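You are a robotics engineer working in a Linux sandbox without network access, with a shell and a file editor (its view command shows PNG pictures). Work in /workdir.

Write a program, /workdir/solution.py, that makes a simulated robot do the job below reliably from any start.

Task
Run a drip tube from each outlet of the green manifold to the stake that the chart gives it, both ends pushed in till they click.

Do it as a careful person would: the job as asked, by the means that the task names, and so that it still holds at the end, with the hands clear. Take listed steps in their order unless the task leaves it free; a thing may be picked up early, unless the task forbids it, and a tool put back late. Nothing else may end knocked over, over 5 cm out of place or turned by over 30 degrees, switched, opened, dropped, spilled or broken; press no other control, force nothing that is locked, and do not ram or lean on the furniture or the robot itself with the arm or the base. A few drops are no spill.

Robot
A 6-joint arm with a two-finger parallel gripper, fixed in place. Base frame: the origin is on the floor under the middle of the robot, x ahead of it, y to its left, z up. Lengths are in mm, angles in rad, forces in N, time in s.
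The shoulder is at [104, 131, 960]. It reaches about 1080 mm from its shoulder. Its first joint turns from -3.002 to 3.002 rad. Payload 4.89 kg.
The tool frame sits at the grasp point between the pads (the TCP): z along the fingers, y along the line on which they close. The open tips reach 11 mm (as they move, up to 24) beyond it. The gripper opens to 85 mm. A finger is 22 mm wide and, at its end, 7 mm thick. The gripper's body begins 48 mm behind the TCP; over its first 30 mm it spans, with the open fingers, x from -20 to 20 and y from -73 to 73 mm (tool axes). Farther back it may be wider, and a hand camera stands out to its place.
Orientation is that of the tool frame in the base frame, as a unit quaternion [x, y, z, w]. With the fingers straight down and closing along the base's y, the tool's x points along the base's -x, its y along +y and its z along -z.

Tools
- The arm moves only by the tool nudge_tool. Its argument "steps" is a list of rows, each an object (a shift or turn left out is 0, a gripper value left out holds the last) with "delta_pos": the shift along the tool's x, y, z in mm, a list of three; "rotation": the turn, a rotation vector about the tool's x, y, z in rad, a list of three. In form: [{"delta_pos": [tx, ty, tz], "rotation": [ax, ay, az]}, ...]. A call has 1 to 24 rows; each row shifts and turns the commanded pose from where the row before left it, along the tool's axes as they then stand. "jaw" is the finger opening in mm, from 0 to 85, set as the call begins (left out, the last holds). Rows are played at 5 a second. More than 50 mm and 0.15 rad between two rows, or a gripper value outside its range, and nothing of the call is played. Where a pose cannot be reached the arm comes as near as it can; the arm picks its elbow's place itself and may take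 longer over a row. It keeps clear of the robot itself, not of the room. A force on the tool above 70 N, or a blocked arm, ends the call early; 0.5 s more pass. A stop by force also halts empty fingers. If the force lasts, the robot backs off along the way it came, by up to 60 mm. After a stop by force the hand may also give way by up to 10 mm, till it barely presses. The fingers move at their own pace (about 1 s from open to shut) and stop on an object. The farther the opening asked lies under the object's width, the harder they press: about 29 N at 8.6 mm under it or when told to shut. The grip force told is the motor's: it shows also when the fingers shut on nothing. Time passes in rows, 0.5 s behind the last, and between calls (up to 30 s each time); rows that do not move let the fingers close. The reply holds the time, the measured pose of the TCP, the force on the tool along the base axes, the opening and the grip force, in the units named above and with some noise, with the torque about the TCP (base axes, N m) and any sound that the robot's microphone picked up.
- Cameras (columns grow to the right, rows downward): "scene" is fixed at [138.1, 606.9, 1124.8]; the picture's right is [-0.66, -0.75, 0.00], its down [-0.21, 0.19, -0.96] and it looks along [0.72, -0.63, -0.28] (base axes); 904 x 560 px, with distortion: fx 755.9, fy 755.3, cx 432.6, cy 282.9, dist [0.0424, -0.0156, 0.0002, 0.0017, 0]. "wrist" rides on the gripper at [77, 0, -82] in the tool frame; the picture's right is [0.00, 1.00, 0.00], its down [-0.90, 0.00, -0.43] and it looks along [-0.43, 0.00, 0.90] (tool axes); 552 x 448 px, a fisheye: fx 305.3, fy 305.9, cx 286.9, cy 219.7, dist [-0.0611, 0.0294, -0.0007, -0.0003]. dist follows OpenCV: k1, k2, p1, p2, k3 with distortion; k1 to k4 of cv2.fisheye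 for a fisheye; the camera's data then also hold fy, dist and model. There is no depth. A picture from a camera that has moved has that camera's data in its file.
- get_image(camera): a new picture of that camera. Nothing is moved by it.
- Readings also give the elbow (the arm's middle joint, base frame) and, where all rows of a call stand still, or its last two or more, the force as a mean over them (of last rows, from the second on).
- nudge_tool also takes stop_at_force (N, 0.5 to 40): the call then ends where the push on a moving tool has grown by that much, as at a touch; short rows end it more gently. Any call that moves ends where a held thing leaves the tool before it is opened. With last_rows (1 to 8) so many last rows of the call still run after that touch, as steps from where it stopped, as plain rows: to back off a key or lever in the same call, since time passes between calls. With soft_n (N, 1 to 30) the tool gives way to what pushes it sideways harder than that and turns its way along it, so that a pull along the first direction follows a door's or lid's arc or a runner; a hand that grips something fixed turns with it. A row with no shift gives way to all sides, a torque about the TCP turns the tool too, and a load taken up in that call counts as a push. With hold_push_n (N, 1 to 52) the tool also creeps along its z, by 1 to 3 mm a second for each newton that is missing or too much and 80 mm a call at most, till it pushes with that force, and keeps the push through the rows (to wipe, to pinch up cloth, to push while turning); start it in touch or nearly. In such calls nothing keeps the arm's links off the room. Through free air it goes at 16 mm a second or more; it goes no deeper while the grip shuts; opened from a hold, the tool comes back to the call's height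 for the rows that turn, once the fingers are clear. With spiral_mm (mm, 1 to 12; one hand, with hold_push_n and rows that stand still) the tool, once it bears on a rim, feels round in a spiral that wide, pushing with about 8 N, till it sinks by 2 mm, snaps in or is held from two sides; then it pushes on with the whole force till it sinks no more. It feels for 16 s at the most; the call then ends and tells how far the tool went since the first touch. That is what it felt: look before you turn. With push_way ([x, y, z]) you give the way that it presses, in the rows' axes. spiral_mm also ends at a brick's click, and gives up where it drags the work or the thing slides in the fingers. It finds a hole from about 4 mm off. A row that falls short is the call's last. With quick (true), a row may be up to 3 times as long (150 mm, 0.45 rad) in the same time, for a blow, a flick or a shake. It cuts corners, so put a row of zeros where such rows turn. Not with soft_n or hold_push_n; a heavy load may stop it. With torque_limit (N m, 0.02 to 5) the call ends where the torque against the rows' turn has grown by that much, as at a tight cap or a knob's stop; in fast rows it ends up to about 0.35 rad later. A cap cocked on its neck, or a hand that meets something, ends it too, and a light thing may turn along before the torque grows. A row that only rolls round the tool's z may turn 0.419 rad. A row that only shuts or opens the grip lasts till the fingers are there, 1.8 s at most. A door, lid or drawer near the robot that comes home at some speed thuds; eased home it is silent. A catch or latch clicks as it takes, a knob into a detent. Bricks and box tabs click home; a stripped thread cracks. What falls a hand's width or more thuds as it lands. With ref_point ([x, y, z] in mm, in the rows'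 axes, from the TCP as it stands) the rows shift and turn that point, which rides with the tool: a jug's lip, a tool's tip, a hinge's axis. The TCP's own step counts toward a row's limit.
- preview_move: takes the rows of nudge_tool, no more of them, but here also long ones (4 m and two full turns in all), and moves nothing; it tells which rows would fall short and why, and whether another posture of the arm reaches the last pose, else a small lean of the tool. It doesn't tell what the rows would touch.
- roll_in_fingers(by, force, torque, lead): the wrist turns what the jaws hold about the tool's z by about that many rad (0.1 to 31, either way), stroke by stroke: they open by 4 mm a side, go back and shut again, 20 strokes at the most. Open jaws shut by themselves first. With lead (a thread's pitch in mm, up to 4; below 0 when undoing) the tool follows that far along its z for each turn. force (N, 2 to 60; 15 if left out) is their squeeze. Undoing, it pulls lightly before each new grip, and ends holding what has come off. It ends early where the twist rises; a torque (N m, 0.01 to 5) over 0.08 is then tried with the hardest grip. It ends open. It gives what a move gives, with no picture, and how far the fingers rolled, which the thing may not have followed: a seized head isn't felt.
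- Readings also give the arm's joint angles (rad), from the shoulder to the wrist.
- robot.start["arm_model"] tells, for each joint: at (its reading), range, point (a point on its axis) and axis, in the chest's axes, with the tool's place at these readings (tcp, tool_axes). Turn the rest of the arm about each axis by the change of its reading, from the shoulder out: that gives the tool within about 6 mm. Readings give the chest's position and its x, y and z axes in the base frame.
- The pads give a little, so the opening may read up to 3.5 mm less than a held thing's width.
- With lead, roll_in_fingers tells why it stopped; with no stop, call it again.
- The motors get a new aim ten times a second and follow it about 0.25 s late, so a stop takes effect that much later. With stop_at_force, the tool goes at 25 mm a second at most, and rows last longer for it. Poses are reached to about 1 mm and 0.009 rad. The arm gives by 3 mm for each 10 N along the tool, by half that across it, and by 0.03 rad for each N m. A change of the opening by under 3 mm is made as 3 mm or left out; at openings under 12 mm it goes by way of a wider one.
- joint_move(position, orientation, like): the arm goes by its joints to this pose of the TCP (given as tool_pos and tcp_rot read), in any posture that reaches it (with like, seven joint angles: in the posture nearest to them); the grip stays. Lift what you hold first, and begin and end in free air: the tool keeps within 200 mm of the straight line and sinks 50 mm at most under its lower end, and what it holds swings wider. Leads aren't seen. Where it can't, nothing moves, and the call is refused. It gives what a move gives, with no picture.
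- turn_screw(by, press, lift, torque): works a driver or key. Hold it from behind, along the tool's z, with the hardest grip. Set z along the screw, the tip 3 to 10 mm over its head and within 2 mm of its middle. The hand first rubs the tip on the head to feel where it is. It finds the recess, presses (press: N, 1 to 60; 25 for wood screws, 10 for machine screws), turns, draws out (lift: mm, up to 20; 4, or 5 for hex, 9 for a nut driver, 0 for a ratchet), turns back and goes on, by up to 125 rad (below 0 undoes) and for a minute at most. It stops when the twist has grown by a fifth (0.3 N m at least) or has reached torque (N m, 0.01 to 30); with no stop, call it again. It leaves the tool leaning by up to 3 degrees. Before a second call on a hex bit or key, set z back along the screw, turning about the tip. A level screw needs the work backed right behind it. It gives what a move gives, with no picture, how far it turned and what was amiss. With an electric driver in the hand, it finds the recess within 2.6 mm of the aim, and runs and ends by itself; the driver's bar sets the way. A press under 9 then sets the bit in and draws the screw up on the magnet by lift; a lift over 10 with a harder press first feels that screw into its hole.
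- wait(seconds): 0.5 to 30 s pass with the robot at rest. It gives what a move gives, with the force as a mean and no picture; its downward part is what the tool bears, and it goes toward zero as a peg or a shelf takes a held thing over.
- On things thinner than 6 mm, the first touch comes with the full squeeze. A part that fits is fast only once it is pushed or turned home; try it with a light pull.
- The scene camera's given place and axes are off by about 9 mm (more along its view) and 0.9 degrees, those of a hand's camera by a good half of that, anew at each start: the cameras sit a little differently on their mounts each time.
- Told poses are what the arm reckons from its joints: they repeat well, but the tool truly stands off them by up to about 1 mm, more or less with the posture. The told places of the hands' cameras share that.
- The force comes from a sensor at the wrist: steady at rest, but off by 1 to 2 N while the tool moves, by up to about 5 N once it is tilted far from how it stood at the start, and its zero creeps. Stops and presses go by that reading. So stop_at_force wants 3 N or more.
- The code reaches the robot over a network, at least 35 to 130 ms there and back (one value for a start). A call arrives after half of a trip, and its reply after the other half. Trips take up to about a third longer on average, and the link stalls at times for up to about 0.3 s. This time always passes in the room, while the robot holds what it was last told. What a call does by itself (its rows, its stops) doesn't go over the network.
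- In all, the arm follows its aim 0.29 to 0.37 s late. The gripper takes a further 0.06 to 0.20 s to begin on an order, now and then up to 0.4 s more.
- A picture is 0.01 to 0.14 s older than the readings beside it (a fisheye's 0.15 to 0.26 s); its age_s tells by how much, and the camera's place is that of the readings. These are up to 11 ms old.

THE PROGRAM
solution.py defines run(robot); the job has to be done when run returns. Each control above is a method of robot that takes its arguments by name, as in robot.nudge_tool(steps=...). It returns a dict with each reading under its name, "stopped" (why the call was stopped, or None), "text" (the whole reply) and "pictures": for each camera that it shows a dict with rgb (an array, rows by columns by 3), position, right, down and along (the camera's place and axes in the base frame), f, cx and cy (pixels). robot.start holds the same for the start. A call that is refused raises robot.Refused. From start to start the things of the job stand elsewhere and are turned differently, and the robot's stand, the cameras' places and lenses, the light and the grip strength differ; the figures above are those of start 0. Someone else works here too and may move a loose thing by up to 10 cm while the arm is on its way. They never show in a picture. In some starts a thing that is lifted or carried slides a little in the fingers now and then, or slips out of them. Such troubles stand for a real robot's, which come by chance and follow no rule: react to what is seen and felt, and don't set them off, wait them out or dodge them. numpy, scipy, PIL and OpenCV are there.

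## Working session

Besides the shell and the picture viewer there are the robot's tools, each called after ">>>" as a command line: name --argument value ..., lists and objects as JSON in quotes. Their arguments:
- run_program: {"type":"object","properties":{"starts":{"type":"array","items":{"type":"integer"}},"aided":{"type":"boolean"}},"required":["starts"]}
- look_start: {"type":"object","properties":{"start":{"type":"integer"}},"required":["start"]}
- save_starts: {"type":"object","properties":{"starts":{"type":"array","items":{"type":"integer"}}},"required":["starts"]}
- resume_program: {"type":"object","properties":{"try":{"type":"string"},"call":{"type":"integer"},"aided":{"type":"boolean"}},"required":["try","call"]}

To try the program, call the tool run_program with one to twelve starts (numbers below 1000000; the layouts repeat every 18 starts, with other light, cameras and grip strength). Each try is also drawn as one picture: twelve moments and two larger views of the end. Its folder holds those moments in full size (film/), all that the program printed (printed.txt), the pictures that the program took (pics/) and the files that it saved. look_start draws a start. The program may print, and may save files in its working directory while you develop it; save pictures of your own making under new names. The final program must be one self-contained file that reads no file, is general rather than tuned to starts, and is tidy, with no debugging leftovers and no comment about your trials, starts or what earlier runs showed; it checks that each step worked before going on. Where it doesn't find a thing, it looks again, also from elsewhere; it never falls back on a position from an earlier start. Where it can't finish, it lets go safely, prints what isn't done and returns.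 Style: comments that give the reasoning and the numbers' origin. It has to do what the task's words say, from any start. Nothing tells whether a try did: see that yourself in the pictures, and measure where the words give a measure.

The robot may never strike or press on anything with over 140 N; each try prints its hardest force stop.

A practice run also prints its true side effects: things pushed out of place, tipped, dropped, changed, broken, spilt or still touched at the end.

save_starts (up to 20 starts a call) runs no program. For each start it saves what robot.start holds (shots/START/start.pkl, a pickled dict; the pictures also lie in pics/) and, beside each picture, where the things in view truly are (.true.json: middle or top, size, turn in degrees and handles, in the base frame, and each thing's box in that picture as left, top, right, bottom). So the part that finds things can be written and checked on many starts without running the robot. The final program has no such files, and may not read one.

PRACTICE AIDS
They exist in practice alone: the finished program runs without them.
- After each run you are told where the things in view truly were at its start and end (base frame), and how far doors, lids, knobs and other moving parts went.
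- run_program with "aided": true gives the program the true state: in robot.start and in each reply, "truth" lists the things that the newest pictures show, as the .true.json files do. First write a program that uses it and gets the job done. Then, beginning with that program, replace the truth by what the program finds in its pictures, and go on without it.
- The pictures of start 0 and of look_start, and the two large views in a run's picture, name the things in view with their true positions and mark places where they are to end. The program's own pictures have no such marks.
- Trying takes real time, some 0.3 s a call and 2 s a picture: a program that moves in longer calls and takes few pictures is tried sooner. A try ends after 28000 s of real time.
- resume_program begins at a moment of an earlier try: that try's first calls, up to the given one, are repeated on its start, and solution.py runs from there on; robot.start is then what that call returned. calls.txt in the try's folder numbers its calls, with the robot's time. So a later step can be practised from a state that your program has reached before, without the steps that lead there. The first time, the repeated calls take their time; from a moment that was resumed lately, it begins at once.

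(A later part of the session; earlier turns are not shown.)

```bash
cd /workdir/dev; cat src/50_bench.py src/60_eyes.py
```

```text
# ---------------------------------------------------------------------------- the bench

class Bench:
    """The bench and what stands on it. Its own coordinates run toward the manifold, to the
    left and up, from the point under the middle of the outlets."""

    def __init__(self, outlets):
        self.outlets, self.stakes = outlets, []
        self.middle = np.mean([outlet.position for outlet in outlets], 0)
        self.heading = outlets[0].heading
        self.top = self.middle[2] - OUTLET_HEIGHT
        self.edge = None

    def place(self, local):
        return [*self.middle[:2], self.top] + np.asarray(local, float) @ frame(self.heading)

    def local(self, points):
        return (points - self.place([0, 0, 0])) @ frame(self.heading).T

    def side(self, port):
        return 1 if self.local(port.position)[1] > 0 else -1

    def planter(self, side):
        return [stake for stake in self.stakes if self.side(stake) == side]

    def find_edge(self, views):
        """The front edge: the line along the manifold across which the colour changes throughout."""
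        depths = np.arange(-450, -180)
        changes = 0
        for view in views:
            points = self.place(grid(depths, self.local(view.position)[1] + np.arange(-150, 150, 5), 0))
            colours, seen = view.sample(points), view.sees(points)
            changes += np.percentile(norm(colours[4:] - colours[:-4]) * seen[4:] * seen[:-4], 30, axis=1)
        self.edge = depths[2 + changes.argmax()]

    def room(self, points):
        """Distance of points from the manifold, planters, stakes, plants and seated connectors.
        Each is a box, given from a port as (inward, left, up) and measured in pictures."""
        manifold = Port(self.middle, self.heading)
        boxes = [(manifold, (0, -115, -60), (60, 115, 14)), (manifold, (9, -115, -60), (200, 115, 47))]
        for stake in self.stakes:
            boxes += [(stake, (-20, -42, -120), (90, 42, -26)), (stake, (0, -14, -30), (26, 14, 14)),
                      (stake, (20, -36, -30), (80, 36, 14))]
        boxes += [(port, (-32, -7, -7), (0, 7, 7)) for port in self.outlets + self.stakes if port.plugged]
        distances = []
        for port, low, high in boxes:
            local = (points - port.position) @ frame(port.heading).T
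            distances.append(np.maximum(low - local, local - high).max(-1))
        return np.min(distances, 0)

    def hand_room(self, pose):
        """The hand's least distance from those things. Only its fingertips may touch the bench."""
        heights = np.arange(0, HAND[-1, 0], 5)
        front, rear, span = (np.interp(heights, HAND[:, 0], column) for column in HAND.T[1:])
        across, along = grid(np.linspace(0, 1, 7), np.linspace(-1, 1, 11)).reshape(-1, 2).T[..., None]
        hand = np.stack(np.broadcast_arrays(front + across * (rear - front), along * span, FINGER_END - heights), -1)
        upper = self.local(pose.point(hand[:, heights > 30]))
        return min(self.room(pose.point(hand)).min(), np.maximum(self.edge - upper[..., 0], upper[..., 2]).min())


class Snapshot:
    """The loose connectors and the tubes, as some views of the bench show them."""

    def __init__(self, bench, views):
        self.bench, self.views = bench, views
        found = []
        for view in views:
            middle = int(bench.local(view.position)[1])
            points = bench.place(grid(range(-520, 70), range(middle - 280, middle + 280), BODY_RADIUS))
            found += spot_connectors([view] + [other for other in views if other is not view], points, self.possible)
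        self.loose = []
        for connector in sorted(found, key=lambda c: -c.match):
            # Markings and the floor match up to 0.72, but not at the height of the bench, where
            # connectors that touch each other match as badly.
            height, room = connector.position[2] - bench.top, bench.room(connector.position)
            if (connector.match > (0.55 if 2 < height < 20 and room > 5 else 0.75) and height < 130 and room > -3
                    and self.has_tube(connector) and all(norm(connector.position - c.position) > 9 for c in self.loose)):
                self.loose.append(connector.laid_on(bench.top) if 2 < height < 10.5 else connector)

    def possible(self, points):
        """Whether a connector can be there: on the bench, propped up, or hanging over the edge."""
        depth, _, height = self.bench.local(points).T
        return ((height > BODY_RADIUS - 1) | (depth < self.bench.edge)) & (height < 130) & (self.bench.room(points) > 2)

    def darkness(self, points):
        """The views' dark layers at an array of points, masked where a view doesn't see them."""
        return np.ma.masked_array([view.sample(points, view.dark) for view in self.views],
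                                  [~view.sees(points) for view in self.views])

    def has_tube(self, connector):
        """Whether something dark lies across the line behind the collar; unseen counts as dark."""
        behind = connector.point(COLLAR_END - np.arange(4, 12))[:, None] + np.outer(range(-3, 4), left(connector.heading))
        return self.darkness(behind).mean(0).filled(1).max(1).mean() > 0.4

    def shows(self, stakes):
        """Whether the stakes' tops show their colours where they should be."""
        tops = np.array([stake.point(STAKE_HALF, 0, STAKE_HALF) for stake in stakes])
        gaps = [norm(tint(colour) - stake.tint) for view in self.views
                for stake, colour, seen in zip(stakes, view.sample(tops), view.sees(tops)) if seen]
        print("shows", np.round(gaps, 2)) if np.mean(np.less(gaps, 0.35)) < 0.9 else 0  # DEV
        return sum(gap < 0.35 for gap in gaps) >= 0.6 * len(gaps)

    def taken(self, points, besides=None):
        """Whether a tube (dark in every view) or a connector is at each point."""
        taken = self.darkness(points).min(0).filled(0) > 0.5
        for other in self.loose:
            if besides is None or norm(other.position - besides.position) > 6:
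                taken |= other.distance(points) < 0
        return taken

    def crowding(self, connector):
        """The area, in mm2, of other things where the fingers come down beside a connector, or
        over it: a tube that passes there would be caught between the fingers."""
        local = grid(np.arange(-17, 10, 2), np.arange(-21, 22, 2), np.arange(-4, 80, 3))
        own = (np.abs(local[..., 1]) < 8) & (local[..., 2] < 12)
        return 4 * (self.taken(connector.position + local @ frame(connector.heading), connector) & ~own).any(-1).sum()

    def trace(self, connector, candidates):
        """How badly each candidate fits as the far end of a connector's tube.

        A beam of paths grows from the collar, paying for each step off the dark and for each
        bend. Where tubes run side by side it splits, and the tube's length decides."""
        stride = 8.0
        bends = grid((-40, -22, -10, 0, 10, 22, 40), (-11, 0, 11)).reshape(-1, 2) * DEG
        points, costs = connector.point(COLLAR_END)[None], np.zeros(1)
        angles = np.array([[connector.heading + np.pi, -connector.pitch]])
        misfits = np.full(len(candidates), np.inf)
        for length in np.arange(stride, 1.1 * TUBE_LENGTH, stride):
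            angles = angles[:, None] + bends
            heading, pitch = np.moveaxis(angles, -1, 0)
            ways = np.stack([np.cos(pitch) * np.cos(heading), np.cos(pitch) * np.sin(heading), np.sin(pitch)], -1)
            points = points[:, None] + stride * ways
            local = self.bench.local(points)
            landed = (local[..., 2] < TUBE_RADIUS) & (local[..., 0] > self.bench.edge)
            points[landed, 2], angles[landed, 1] = self.bench.top + TUBE_RADIUS, 0
            costs = costs[:, None] + 1 - self.darkness(points).mean(0).filled(0.6) + 1.2 * norm(bends) ** 2
            order = np.argsort(costs, None)[:6000]
            points, angles, ways, costs = (a.reshape(-1, *a.shape[2:])[order] for a in (points, angles, ways, costs))
            cells = np.round(np.c_[points, angles] / [3, 3, 5, 0.25, 0.3]) @ 1000.0 ** np.arange(5)
            kept = np.sort(np.unique(cells, return_index=True)[1])[:700]
            points, angles, ways, costs = points[kept], angles[kept], ways[kept], costs[kept]
            if length > 0.88 * TUBE_LENGTH:
                arrivals = [np.min(costs + (norm(points - c.point(COLLAR_END)) / 7) ** 2 + 2 * norm(ways - c.axis) ** 2)
                            for c in candidates]
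                misfits = np.minimum(misfits, np.add(arrivals, ((length - TUBE_LENGTH) / 18) ** 2))
        return misfits

    def pair(self, connectors, doubts=0):
        """Each connector's far end, or None. True pairs have misfits under 5. `doubts` are
        added to those of the first connector."""
        misfits = np.array([self.trace(connector, connectors) for connector in connectors])
        misfits = np.minimum(misfits, misfits.T)
        misfits[0] += doubts
        misfits[:, 0] += doubts
        np.fill_diagonal(misfits, 20)
        return {connectors[i]: connectors[j] if i != j else None for i, j in zip(*linear_sum_assignment(misfits))}


# ---------------------------------------------------------------------------- looking round

class Surveyor:
    """Takes the hand camera to where it can measure things, and keeps `bench` up to date."""

    def __init__(self, robot, arm):
        self.robot, self.arm = robot, arm
        self.mount = np.zeros(6)
        self.bench = self.clear = None

    def look(self, *way, **options):
        """Go along the way, let the arm settle (pictures are up to 0.26 s old) and take a picture."""
        if way:
            self.arm.move(*way, rest=6, **options)
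        return View(self.robot.get_image(camera="wrist")["pictures"]["wrist"], self.mount)

    def viewpoint(self, target, distance, heading, tilt, roll=0.0, below=0.0):
        """The pose from which the hand camera has the target `below` rad under its axis, where
        the fingers don't hide it; drawn back toward the shoulder if it is out of reach."""
        angle = CAMERA_LEAN - below
        pose = Pose(target, heading, tilt, roll).carrying(CAMERA + distance * np.array([-np.sin(angle), 0, np.cos(angle)]))
        while self.arm.spare_reach(pose) < 15:
            pose = pose.shifted(-5 * ahead(heading_of(pose.position - self.arm.shoulder)))
        return pose

    def rise(self):
        if self.bench and self.arm.aim.position[2] < self.bench.top + TRAVEL_HEIGHT - 5:
            self.arm.move(self.arm.aim.at_height(self.bench.top + TRAVEL_HEIGHT), step=30)

    def survey(self):
        """Measure all ports. Returns the lines as (outlet, stake) pairs."""
        pictures = self.measure_outlets(self.find_manifold())
        bench = self.bench
        for side, attempt in zip((1, -1, -1, 1, 1, -1), (0, 0, 1, 1, 2, 2)):
            if len(bench.stakes) < LINES:
                found, views = self.scan_planter(side, attempt)
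                bench.stakes += [new for new in found if all(norm(new.position - s.position) > 20 for s in bench.stakes)]
                pictures += [view.picture for view in views]
        if len(bench.stakes) < LINES:
            raise Trouble("not all stakes were found")
        bench.stakes = self.stakes_by_chart()
        self.mount = adjust(pictures, bench.outlets + bench.stakes, self.mount)
        for number, (outlet, stake) in enumerate(zip(bench.outlets, bench.stakes), 1):
            outlet.name, stake.name = f"outlet {number}", f"the stake of line {number}"
            row = sorted((s.position for s in bench.planter(bench.side(stake))), key=lambda p: bench.local(p)[1])
            stake.heading = heading_of(row[-1] - row[0]) - np.pi / 2
        return list(zip(bench.outlets, bench.stakes))

    def find_manifold(self):
        """The outlets, to a cm or two. The hand pans at its starting height until it sees them."""
        height, shoulder = self.arm.aim.position[2], self.arm.shoulder
        # The scene camera is aimed at the work from about a metre, so the pan begins there.
        scene = self.robot.start["pictures"]["scene"]
        likely = scene["position"] + 1000 * np.array(scene["along"]) - shoulder
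        for radius, pan in itertools.product((520, 620, 420), (0, 15, -15, 35, -35, 60, -60)):
            heading = heading_of(likely) + pan * DEG
            view = self.look(Pose(shoulder + radius * ahead(heading), heading, 22 * DEG).at_height(height))
            row = find_outlet_row(view)
            if row is not None:
                return row
        raise Trouble("the manifold was not found")

    def measure_outlets(self, row):
        """Measure the outlets and, by turning the hand about all axes, the camera's mount."""
        pictures, sightings = [], []
        for distance, turn, tilt, roll in ((300, 0, 25, 0), (240, 40, 15, 0), (230, 0, 20, -25), (210, 0, 38, 0),
                                           (230, 0, 20, 25), (240, -40, 15, 0), (200, 0, 12, 0)):
            heading = heading_of(row[0] - row[-1]) - np.pi / 2
            view = self.look(self.viewpoint(row.mean(0), distance, heading + turn * DEG, tilt * DEG, roll * DEG))
            pictures.append(view.picture)
            seen = find_outlet_row(view)
            if seen is not None:
                sightings.append([(view, pixel) for pixel in view.project(seen)])
                row = np.array([triangulate(s) for s in zip(*sightings)]) if len(sightings) > 1 else seen
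        if len(sightings) < 2:
            raise Trouble("the outlets could not be measured")
        outlets = [Port(place, heading) for place in row]
        for _ in range(2):
            self.mount = adjust(pictures, outlets, self.mount)
        heading = heading_of(outlets[0].position - outlets[-1].position) - np.pi / 2
        self.bench = Bench([Port(outlet.position, heading) for outlet in outlets])
        return pictures

    def scan_planter(self, side, attempt):
        """The free sockets on one side, and the views. Further attempts look from elsewhere."""
        bench = self.bench
        target = bench.place([(0, side * 265, 100), (-50, side * 330, 130), (20, side * 190, 140)][attempt])
        self.rise()
        views = [self.look(self.viewpoint(target, distance, bench.heading + turn * DEG, tilt * DEG), jaw=85)
                 for distance, turn, tilt in ((250, 0, 30), (200, 25, 25), (200, -25, 25), (210, 0, 10))]
        return [stake for stake in find_stakes(views, bench.middle, bench.heading) if bench.side(stake) == side], views

    def stakes_by_chart(self):
        """The stakes in the order of the chart's swatches. Neighbouring paints' tints are 0.35 apart."""
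        bench = self.bench
        for aside, distance in itertools.product((30, 110, -60), (380, 430)):
            target = bench.place([130, aside, 130])
            view = self.look(self.viewpoint(target, distance, bench.heading, 42 * DEG, below=6 * DEG))
            swatches = read_chart(view, bench.middle, bench.heading)
            if swatches is not None:
                gaps = norm(swatches[:, None] - [stake.tint for stake in bench.stakes])
                rows, chosen = linear_sum_assignment(gaps ** 2)
                print("chart", gaps[rows, chosen], [round(bench.local(bench.stakes[k].position)[1]) for k in chosen])  # DEV
                if gaps[rows, chosen].max() < 0.35:
                    return [bench.stakes[k] for k in chosen]
        raise Trouble("the chart could not be read")

    def find_planter_again(self, side):
        """Follow a planter that is no longer where it was, by the colours of its free stakes."""
        planter = self.bench.planter(side)
        for attempt in range(3):
            places = {}
            for found in self.scan_planter(side, attempt)[0]:
                stake = min(planter, key=lambda s: norm(s.tint - found.tint))
                if norm(stake.tint - found.tint) < 0.25 and abs(stake.position[2] - found.position[2]) < 4:
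                    places[stake] = found.position
            if places:
                return move_planter(planter, places)
        raise Trouble("a planter was not found again")

    def look_down(self, target, distance, heading, tilt):
        view = self.look(self.viewpoint(target, distance, heading, tilt, below=15 * DEG), jaw=JAW_OPEN)
        if self.clear is None:
            self.clear = beside_hand(view, self.arm.pose)
        wood = self.bench.place(grid(range(-290, -40, 10), range(-550, 550, 10), 0))
        return BenchView(view.picture, self.mount, wood, self.clear)

    def sweep(self, depth):
        """Five views along the bench, from three slants by turns so that every tube shows parallax."""
        bench = self.bench
        stations = [(340, 6), (170, -10), (0, 18), (-170, -10), (-340, 6)]
        if bench.local(self.arm.aim.position)[1] < 0:
            stations.reverse()
        self.rise()
        views = [self.look_down(bench.place([depth, aside, 0]), 350, bench.heading, tilt * DEG) for aside, tilt in stations]
        if bench.edge is None:
            bench.find_edge(views)
        return views

    def inspect(self, connector):
        """Measure a connector from close by, in two views from either side of it."""
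        top = self.bench.top
        distance = 255 + max(0, top - connector.position[2])
        views = [self.look_down(connector.position + side * left(connector.heading), distance, connector.heading, 0)
                 for side in (60, -60)]
        fit = fit_connector(views, connector, False)
        print("inspect", self.bench.local(fit.position), round(fit.pitch / DEG, 1), round(fit.match, 2), fit.position - connector.position)  # DEV
        if fit.match < 0.5 or norm(fit.position - connector.position) > 20:
            raise Trouble("the connector is no longer where it was seen")
        if fit.position[2] < top + BODY_RADIUS + 2.2 and abs(fit.pitch) < 5 * DEG:
            fit = fit_connector(views, fit.laid_on(top), True)
        return fit


def move_planter(planter, places):
    """Shift a planter's stakes so that some come to their new places; with two, turn it as well."""
    old, new = (np.array(points)[:, :2] @ [1, 1j] for points in ([s.position for s in places], list(places.values())))
    turn = np.angle(np.vdot(old - old.mean(), new - new.mean())) if len(places) > 1 else 0.0
    print("planter", np.round(new - old, 1), round(turn / DEG, 1))  # DEV
    for stake in planter:
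        moved = new.mean() + (stake.position[:2] @ [1, 1j] - old.mean()) * np.exp(1j * turn)
        stake.position = np.array([moved.real, moved.imag, stake.position[2]])
        stake.heading += turn
```

```bash
cd /workdir/dev; ls; cat exp_sq.py; cat build.py state.py ld.py data.py rec.py replay.py
```

```text
_exp.py
ba0.py
ba1.py
build.py
data.py
ed.py
exp_anchor.py
exp_back.py
exp_down.py
exp_hold.py
exp_lay.py
exp_plug.py
exp_probe.py
exp_slide.py
exp_sq.py
exp_survey.py
geo.py
ld.py
lib0.py
mont.py
plog.py
rec.py
replay.py
src
src_old
state.py
t_chart.py
t_choose.py
t_map.py
t_shift.py
def run(robot):
    job=restore(robot); arm,eyes,grasp=job.arm,job.eyes,job.grasp
    port=job.unfinished()[0][1]; F=frame(port.heading); home=port.position.copy()
    others=sorted([s for s in job.bench.planter(1) if s is not port],key=lambda s:norm(s.position-port.position))
    off=np.zeros(2)
    def go(d,*rolls):
        arm.heard=''
        arm.move(*(grasp.at_port(port,d,*off,roll=r*DEG) for r in (*rolls,0)),rest=3,step=4,turn_step=.06)
        p,f=F@(arm.pose.point(grasp.tip)-port.position),F@(idle-arm.force)
        if p[0]>1: off[:]-=np.clip(.2*f[1:],-.5,.5)
        print(round(d,1),rolls,p.round(1),f.round(1),arm.heard); return p[0],f[0]
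    def shift(v):
        print('planter',*[None if p is None else (F@(v.on_plane(p,s.position)-s.position))[:2] for s in others for p in [find_hole(v,s.position,s.heading,12)]])
    def measure(depth):
        v=eyes.look(Pose(port.point(-25,35,75),port.heading,20*DEG).carrying(grasp.tip)); shift(v)
        move_planter(job.bench.planter(1),{s:v.on_plane(find_hole(v,s.position,s.heading,12),s.position) for s in others})
        return Connector(port.point(depth-BARB_TIP),port.heading)
    arm.move(rest=4); idle=arm.force
    go(-3); d=1
    while True:
        d+=1; p,f=go(d)
        if p>5.3 or f>7.5: break
    for _ in range(26):
        if p>7.1: break
        d+=.8; p,f=go(d,20,-20)
    p=d-f*.3
    go(p); arm.grip(JAW_OPEN); eyes.look(); job.grasp=None; job.let_go()
    c=measure(7)
    if c.axis@F[0]<.8: return
    lean=8*DEG
    rear=c.point(-BODY_HALF)
    # front pad's lower rear corner beside the collar
    def sq(o,dz=0,dx=0): return Pose(rear+dz*UP,port.heading+90*DEG,0,-lean).carrying([11+COLLAR_RADIUS+dx,o/2,19.3-3])
    span=26+22+12-(F@(c.point(BARB_TIP)-port.position))[0]
    eyes.look(sq(span,70,2),jaw=span+10)
    ok=arm.move(sq(span,0,2),step=4,stop_at_force=4); print(ok,F@(idle-arm.force))
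    eyes.look(sq(span,0,0.2)); print(F@(idle-arm.force))
    for jaw in (span,span-4,0,0):
        arm.heard=''; arm.move(rest=5,jaw=jaw); print('jaw',jaw,arm.opening,arm.reading['grip_force'],F@(idle-arm.force),arm.heard)
        eyes.look()
    if 'snap' not in arm.heard: 
        pass
    arm.grip(span+6); arm.move(sq(span,0,3),sq(span,70,3),step=15)
    c=measure(12)
    arm.move(grasp.at_port(port,8,0,50),jaw=JAW_OPEN); t=F@(c.point(BARB_TIP)-port.position); off[:]=t[1],-1
    arm.move(grasp.at_port(port,t[0]-1,*off),step=8); idle=arm.force; arm.grip(0)
    for k in range(5): go(t[0]-1+k)
    go(t[0]-1); arm.grip(JAW_OPEN); job.let_go()
import sys,glob,re
def source(extra=None,final=False):
    s=''.join(open(f).read() for f in sorted(glob.glob('/workdir/dev/src/*.py')))
    if final: return ''.join(l for l in s.splitlines(True) if not l.rstrip().endswith('# DEV')).rstrip()+'\n'
    if extra: s+=open(f'/workdir/dev/{extra}').read()
    return s+open('/workdir/dev/rec.py').read()
if __name__=='__main__':
    a=sys.argv[1] if len(sys.argv)>1 else None
    s=source(final=True) if a=='final' else source(a)
    compile(s,'solution.py','exec'); open('/workdir/solution.py','w').write(s)
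# state.py RUN CALL exp.py : replay RUN's own program up to CALL, embed the job's state, build solution.py with exp.py
import sys,types,pickle,base64,zlib,io,contextlib,os,numpy as np
from replay import *
from build import source
def job_at(run,call):
    cache=f'/tmp/state_{run}_{call}.pkl'
    if os.path.exists(cache): return open(cache,'rb').read()
    m=types.ModuleType('sol'); sys.modules['sol']=m
    exec(compile(open(rundir(run)+'/solution.py').read(),'old','exec'),m.__dict__)
    try:
        with contextlib.redirect_stdout(io.StringIO()): m.run(Replay(run,call))
    except End: pass
    j=m.robot_job[-1]
    d=dict(job={k:v for k,v in j.__dict__.items() if k not in('arm','eyes','snapshot')},aim=j.arm.aim,mount=j.eyes.mount)
    b=pickle.dumps(d); open(cache,'wb').write(b); return b
if __name__=='__main__':
    b=base64.b64encode(zlib.compress(job_at(sys.argv[1],int(sys.argv[2])))).decode()
    pre=f'''
def restore(robot):
    import pickle,base64,zlib,io
    class U(pickle.Unpickler):
        def find_class(s,m,n): return globals()[n] if m=='sol' else super().find_class(m,n)
    d=U(io.BytesIO(zlib.decompress(base64.b64decode("{b}")))).load()
    job=Job(robot); job.__dict__.update(d['job']); job.arm.aim=d['aim']; job.eyes.mount=d['mount']; job.eyes.bench=job.bench
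    robot_job.append(job)
    return job
'''
    open('/workdir/dev/_exp.py','w').write(pre+open(sys.argv[3]).read())
    s=source('_exp.py'); compile(s,'s','exec'); open('/workdir/solution.py','w').write(s); print(len(s))
import sys,pickle,io
from replay import *
from state import job_at
m=module()
class U(pickle.Unpickler):
    def find_class(s,mod,n): return getattr(m,n) if mod=='sol' else super().find_class(mod,n)
def state(run,call): return U(io.BytesIO(job_at(run,call))).load()
import re,numpy as np,json,glob
from replay import *
def nums(s): return np.array([float(x) for x in re.findall(r'-?\d+\.?\d*',s)])
def survey(S,m):
    d=f'/workdir/runs/{"007" if S in (0,1,2,3,5,8) else "008"}_start{S}'
    L=[l.split('] ',1)[1] for l in open(d+'/out.txt')]
    a=nums([l for l in L if l.startswith('adjust')][-1]); mount=np.r_[a[:3],a[3:6]*np.pi/180]
    i=[k for k,l in enumerate(L) if l.startswith('middle')][0]; a=nums(L[i]); mid=a[:3]; h=a[3]*np.pi/180
    F=np.array([m.ahead(h),m.left(h),m.UP])
    st=[m.Port(mid+nums(l)[:3]@F,h) for l in L[i+3:i+9]]
    views=[m.View(load(f),mount) for f in picfiles(d,'wrist')]
    scene=m.View(load(picfiles(d,'scene')[0]))
    return types.SimpleNamespace(dir=d,mount=mount,middle=mid,heading=h,F=F,stakes=st,views=views,tops=views[-3:],chart=views[-10],stakeviews=views[-9:-3],calib=views[-17:-10],scene=scene)

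# ---- development wrapper
robot_job = []
_run = run
def run(robot):
    import pickle, builtins, traceback
    if getattr(robot, '__dict__', {}).get('replay'): return _run(robot)
    log = []; out = open('out.txt', 'w'); now=[0,0]
    def strip(r): return {k: (v if k != 'pictures' else {c: {a: b for a, b in p.items() if a != 'rgb'} for c, p in v.items()}) for k, v in r.items()}
    class R:
        start = robot.start; Refused = robot.Refused
        def __getattr__(s, name):
            def f(**k):
                r = getattr(robot, name)(**k); log.append((name, k, strip(r)))
                now[0]=r.get('time',now[0]); now[1]+=name=='get_image' and k['camera']=='wrist'
                return r
            return f
    def p(*a, **k): builtins.print(f'[c{len(log)} p{now[1]} {now[0]:.0f}s]', *a, file=out, flush=True)
    globals()['print'] = p
    np.set_printoptions(precision=2, suppress=True, linewidth=200, legacy='1.25')
    try: _run(R())
    except Exception: out.write(traceback.format_exc()); builtins.print('EXCEPTION')
    finally:
        pickle.dump((strip(robot.start), log), open('log.pkl', 'wb')); out.close()
import pickle,glob,cv2,numpy as np,types,sys
from build import source
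np.set_printoptions(precision=2,suppress=True,linewidth=200,legacy='1.25')
def module(extra=None):
    m=types.ModuleType('sol'); s=source(extra); open('/tmp/sol_built.py','w').write(s); exec(compile(s,'/tmp/sol_built.py','exec'),m.__dict__); return m
class End(BaseException): pass
def rundir(run):
    a=str(run).split('_')
    return glob.glob(f'/workdir/runs/{int(a[0]):03d}_'+(f'start{a[1]}' if len(a)>1 else '*'))[0]
def picfiles(d,c): return sorted(glob.glob(f'{d}/pics/*_{c}.png'),key=lambda f:int(f.split('/')[-1].split('_')[0]))
def load(f):
    import json
    p=json.load(open(f[:-4]+'.json')); p={k:(np.array(v) if isinstance(v,list) else v) for k,v in p.items()}
    p['rgb']=np.ascontiguousarray(cv2.imread(f)[...,::-1]); return p
class Replay:
    class Refused(Exception): pass
    def __init__(s,run,until=10**9):
        s.replay=True; s.dir=rundir(run); s.start,s.log=pickle.load(open(s.dir+'/log.pkl','rb')); s.i=0; s.until=until
        s.files={c:picfiles(s.dir,c) for c in ('scene','wrist')}; s.n={'scene':0,'wrist':0}; s.fill(s.start)
    def fill(s,r):
        for c,p in r['pictures'].items():
            p['rgb']=np.ascontiguousarray(cv2.imread(s.files[c][s.n[c]])[...,::-1]); s.n[c]+=1
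    def __getattr__(s,name):
        def f(**k):
            if s.i>=min(len(s.log),s.until): raise End()
            n,kk,r=s.log[s.i]; s.i+=1
            if n!=name: print('DIVERGED at',s.i,n,name); raise End()
            r=dict(r); r['pictures']={c:dict(p) for c,p in r['pictures'].items()}; s.fill(r); return r
        return f
```

View /workdir/start0/pics/000_scene.png

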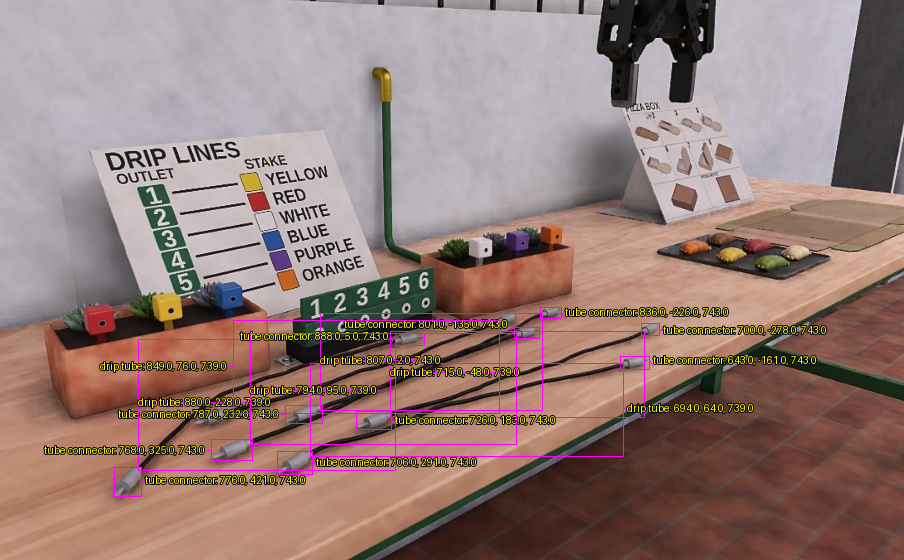

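```bash
cd /workdir; ls runs | tail -30; ls runs/027*; cat runs/027*/out.txt; cat dev/mont.py dev/plog.py; cat shots/0/pics/*scene*.true.json | head -c 3000
```

```text
010_start0
010_start4
011_start0
011_start17
011_start2
011_start9
012_start2
013_start2
014_start2
015_start2
016_start2
017_start0
017_start11
017_start17
017_start2
017_start4
017_start7
018_start11
019_start0
019_start11
019_start2
019_start4
020_start11
021_start11
022_start11
023_start11
024_start11
025_start11
026_start11
027_start4
calls.txt
film
film.png
log.pkl
out.txt
pics
printed.txt
solution.py
[c11 p0 253s] 0.3:1.4 0.3:5.8 0.3:9.0 0.3:10.9 0.3:13.6 0.4:16.0 1.9:14.2 2.0:15.6 4.0:14.4
[c15 p0 264s] False [29.91 -0.08 20.26]
[c18 p0 271s] False [30.7  21.95 18.16]
[c29 p0 290s] 1.0:0.7 1.9:0.7 2.4:0.6 3.1:0.6 4.1:1.1 5.0:2.6 5.0:2.9 6.4:1.3
import sys,glob,cv2,numpy as np
# mont.py run_dir kind cols scale [indices...]
run,kind,cols,scale=sys.argv[1],sys.argv[2],int(sys.argv[3]),float(sys.argv[4])
from replay import rundir
run=rundir(run)
fs=sorted(glob.glob(f'{run}/pics/*_{kind}.png'),key=lambda f:int(f.split('/')[-1].split('_')[0]))
allf=list(fs)
if len(sys.argv)>5: fs=eval('fs['+sys.argv[5]+']') if ':' in sys.argv[5] else [fs[int(i)] for i in sys.argv[5:]]
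ims=[]
for f in fs:
    ix=allf.index(f)
    im=cv2.imread(f)
    if kind=='wrist': im=im[::-1,::-1]
    im=cv2.resize(im,None,fx=scale,fy=scale,interpolation=cv2.INTER_AREA)
    cv2.putText(im,'p%d'%ix,(3,im.shape[0]-5),0,.5,(0,255,255),1); ims.append(im)
while len(ims)%cols: ims.append(ims[0]*0)
cv2.imwrite(f'/tmp/{kind}.png',np.vstack([np.hstack(ims[i:i+cols]) for i in range(0,len(ims),cols)]))
import sys,re
from replay import rundir
for r in sys.argv[1:]:
    name=None; n=0
    for l in open(rundir(r)+'/out.txt'):
        if 'before' in l: name=l.split('] ')[0]+'] '+' '.join(l.split('] ')[1].split()[1:6])
        if '  log' in l:
            L=eval(l.split('log',1)[1])
            print(r,name[:40],' '.join(f"{e[2]:.0f}:{e[5]:.0f}{'t' if e[1] else ''}" for e in L)); n+=1
            if n>15: break
        if 'pushed' in l or 'Trying' in l and n<16: print('      ',l.split('] ',1)[1].strip()[:70])
{"time_s": 0.0, "things": [{"name": "drip tube", "centre": [715.0, -48.0, 739.0], "corners": [[726.0, 164.0, 743.0], [726.0, 164.0, 743.0], [698.0, -259.0, 743.0], [698.0, -259.0, 743.0]], "top_z": 743.0, "box": [390, 331, 644, 417]}, {"name": "tube connector", "centre": [726.0, 183.0, 743.0], "size": [13.0, 13.0, 42.0], "yaw": 9.0, "tilt": 90, "foot_top_z": [736.0, 749.0], "box": [356, 411, 391, 429]}, {"name": "tube connector", "centre": [700.0, -278.0, 743.0], "size": [13.0, 13.0, 42.0], "yaw": -180.0, "tilt": 90, "foot_top_z": [736.0, 749.0], "box": [641, 323, 659, 335]}, {"name": "drip tube", "centre": [694.0, 64.0, 739.0], "corners": [[711.0, 273.0, 743.0], [711.0, 273.0, 743.0], [647.0, -142.0, 743.0], [647.0, -142.0, 743.0]], "top_z": 743.0, "box": [310, 363, 623, 456]}, {"name": "tube connector", "centre": [706.0, 291.0, 743.0], "size": [13.0, 13.0, 42.0], "yaw": -167.0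, "tilt": 90, "foot_top_z": [735.0, 750.0], "box": [277, 451, 312, 474]}, {"name": "tube connector", "centre": [643.0, -161.0, 743.0], "size": [13.0, 13.0, 42.0], "yaw": -13.0, "tilt": 90, "foot_top_z": [736.0, 750.0], "box": [620, 356, 649, 369]}, {"name": "drip tube", "centre": [807.0, 2.0, 743.0], "corners": [[837.0, -207.0, 743.0], [787.0, 213.0, 744.0], [787.0, 213.0, 744.0], [837.0, -207.0, 743.0]], "top_z": 744.0, "box": [320, 313, 542, 410]}, {"name": "tube connector", "centre": [787.0, 232.0, 743.0], "size": [13.0, 13.0, 42.0], "yaw": -166.0, "tilt": 87, "foot_top_z": [734.0, 752.0], "box": [285, 405, 322, 423]}, {"name": "tube connector", "centre": [836.0, -226.0, 743.0], "size": [13.0, 13.0, 42.0], "yaw": -2.0, "tilt": 90, "foot_top_z": [735.0, 750.0], "box": [540, 307, 561, 318]}, {"name": "drip tube", "centre": [880.0, 228.0, 739.0], "corners": [[893.0, 24.0, 743.0], [789.0, 408.0, 743.0], [789.0, 408.0, 743.0], [893.0, 24.0, 743.0]], "top_z": 743.0, "box": [138, 339, 395, 470]}, {"name": "tube connector", "centre": [776.0, 421.0, 743.0], "size": [13.0, 13.0, 42.0], "yaw": -145.0, "tilt": 90, "foot_top_z": [736.0, 749.0], "box": [114, 467, 141, 496]}, {"name": "tube connector", "centre": [888.0, 5.0, 743.0], "size": [13.0, 13.0, 42.0], "yaw": -9.0, "tilt": 90, "foot_top_z": [736.0, 749.0], "box": [395, 333, 424, 345]}, {"name": "drip tube", "centre": [794.0, 95.0, 739.0], "corners": [[803.0, -116.0, 743.0], [770.0, 306.0, 743.0], [770.0, 306.0, 743.0], [803.0, -116.0, 743.0]], "top_z": 743.0, "box": [250, 333, 516, 444]}, {"name": "tube connector", "centre": [768.0, 325.0, 743.0], "size": [13.0, 13.0, 42.0], "yaw": 19.0, "tilt": 90, "foot_top_z": [736.0, 749.0], "box": [211, 439, 252, 460]}, {"name": "tube connector", "centre": [801.0, -135.0, 743.0], "size":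 [13.0, 13.0, 42.0], "yaw": 131.0, "tilt": 90, "foot_top_z": [736.0, 749.0], "box": [514, 327, 539, 338]}, {"name": "drip tube", "centre": [849.0, 76.0, 739.0], "corners": [[857.0, -136.0, 743.0], [844.0, 288.0, 743.0], [844.0, 288.0, 743.0], [857.0, -136.0, 743.0]], "top_z": 743.0, "box": [233, 320, 499, 
```

```bash
cd /workdir; cat runs/026*/out.txt; cd dev; python3 mont.py 26 wrist 3 0.9 0:12
```

```text
[c2 p0 282s] -3 () [-2.6 -0.1 -0.3] [0.8 0.2 0.4] 
[c3 p0 284s] 2 () [ 1.3  0.1 -1.5] [2.5 1.3 2.2] 
[c4 p0 285s] 3 () [ 2.   0.  -1.5] [4.8 0.9 2.3] 
[c5 p0 287s] 4 () [ 2.2  0.  -1.5] [5.6 1.  2.1] 
[c6 p0 288s] 5 () [ 2.7 -0.1 -1.6] [8.9 0.8 0.2] 
[c8 p0 295s] 5.8 (20, -20) [ 4.4  0.2 -1.3] [ 7.2 -0.3  1. ] 
[c10 p0 301s] 6.6 (20, -20) [ 4.7  0.2 -1.4] [7.4 0.3 1.7] 
[c12 p0 308s] 7.4 (20, -20) [ 4.8  0.3 -1.5] [ 8.  -0.7  0.1] 
[c14 p0 315s] 8.2 (20, -20) [ 6.8 -0.  -1.5] [ 3.8 -0.4  0.1] 
[c16 p0 322s] 9.0 (20, -20) [ 7.5  0.3 -1.3] [ 7.6 -0.9 -0.7] 
[c17 p0 323s] 6.7 () [ 7.4  0.2 -1.3] [-1.7 -1.7  1.1] 
[c23 p2 329s] planter [ 0.66 -0.04] [0.55 0.21]
[c23 p2 329s] planter [0.7-0.j  0.5+0.2j] 0.1
[c26 p3 338s] True [ 0.71 -0.06 -0.39]
[c28 p4 340s] [-0.27 -0.06  0.53]
[c29 p4 342s] jaw 53.00000777073968 54.0 7.8 [ 1.86 -0.44  0.17] 
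[c31 p5 344s] jaw 49.00000777073968 53.2 24.0 [-1.18 -0.88 -0.72] 
[c33 p6 351s] jaw 0 48.0 60.5 [-0.71  0.08 -4.12] snap
[c35 p7 352s] jaw 0 48.0 60.6 [ 0.9   0.24 -4.52] 
[c40 p9 361s] planter [-3.98 -1.06] [-4.18 -0.8 ]
[c40 p9 361s] planter [-3.9-1.2j -4.1-0.9j] 0.2
[c44 p9 368s] 11.0 () [10.4  0.3 -1.6] [ 0.3 -0.1  0.2] 
[c45 p9 369s] 12.0 () [10.8  0.2 -1.5] [ 3.4  0.  -0.1] 
[c46 p9 370s] 13.0 () [12.5  0.  -1.5] [ 3.6  1.3 -0.2] 
[c47 p9 372s] 14.0 () [13.1  0.3 -1.7] [ 3.5 -0.1 -0.2] 
[c48 p9 373s] 15.0 () [15.3 -0.2 -1.6] [ 3.4  0.3 -0.1] 
[c49 p9 375s] 11.0 () [12.3 -0.  -1.5] [-2.8 -0.1  0.9] 
```

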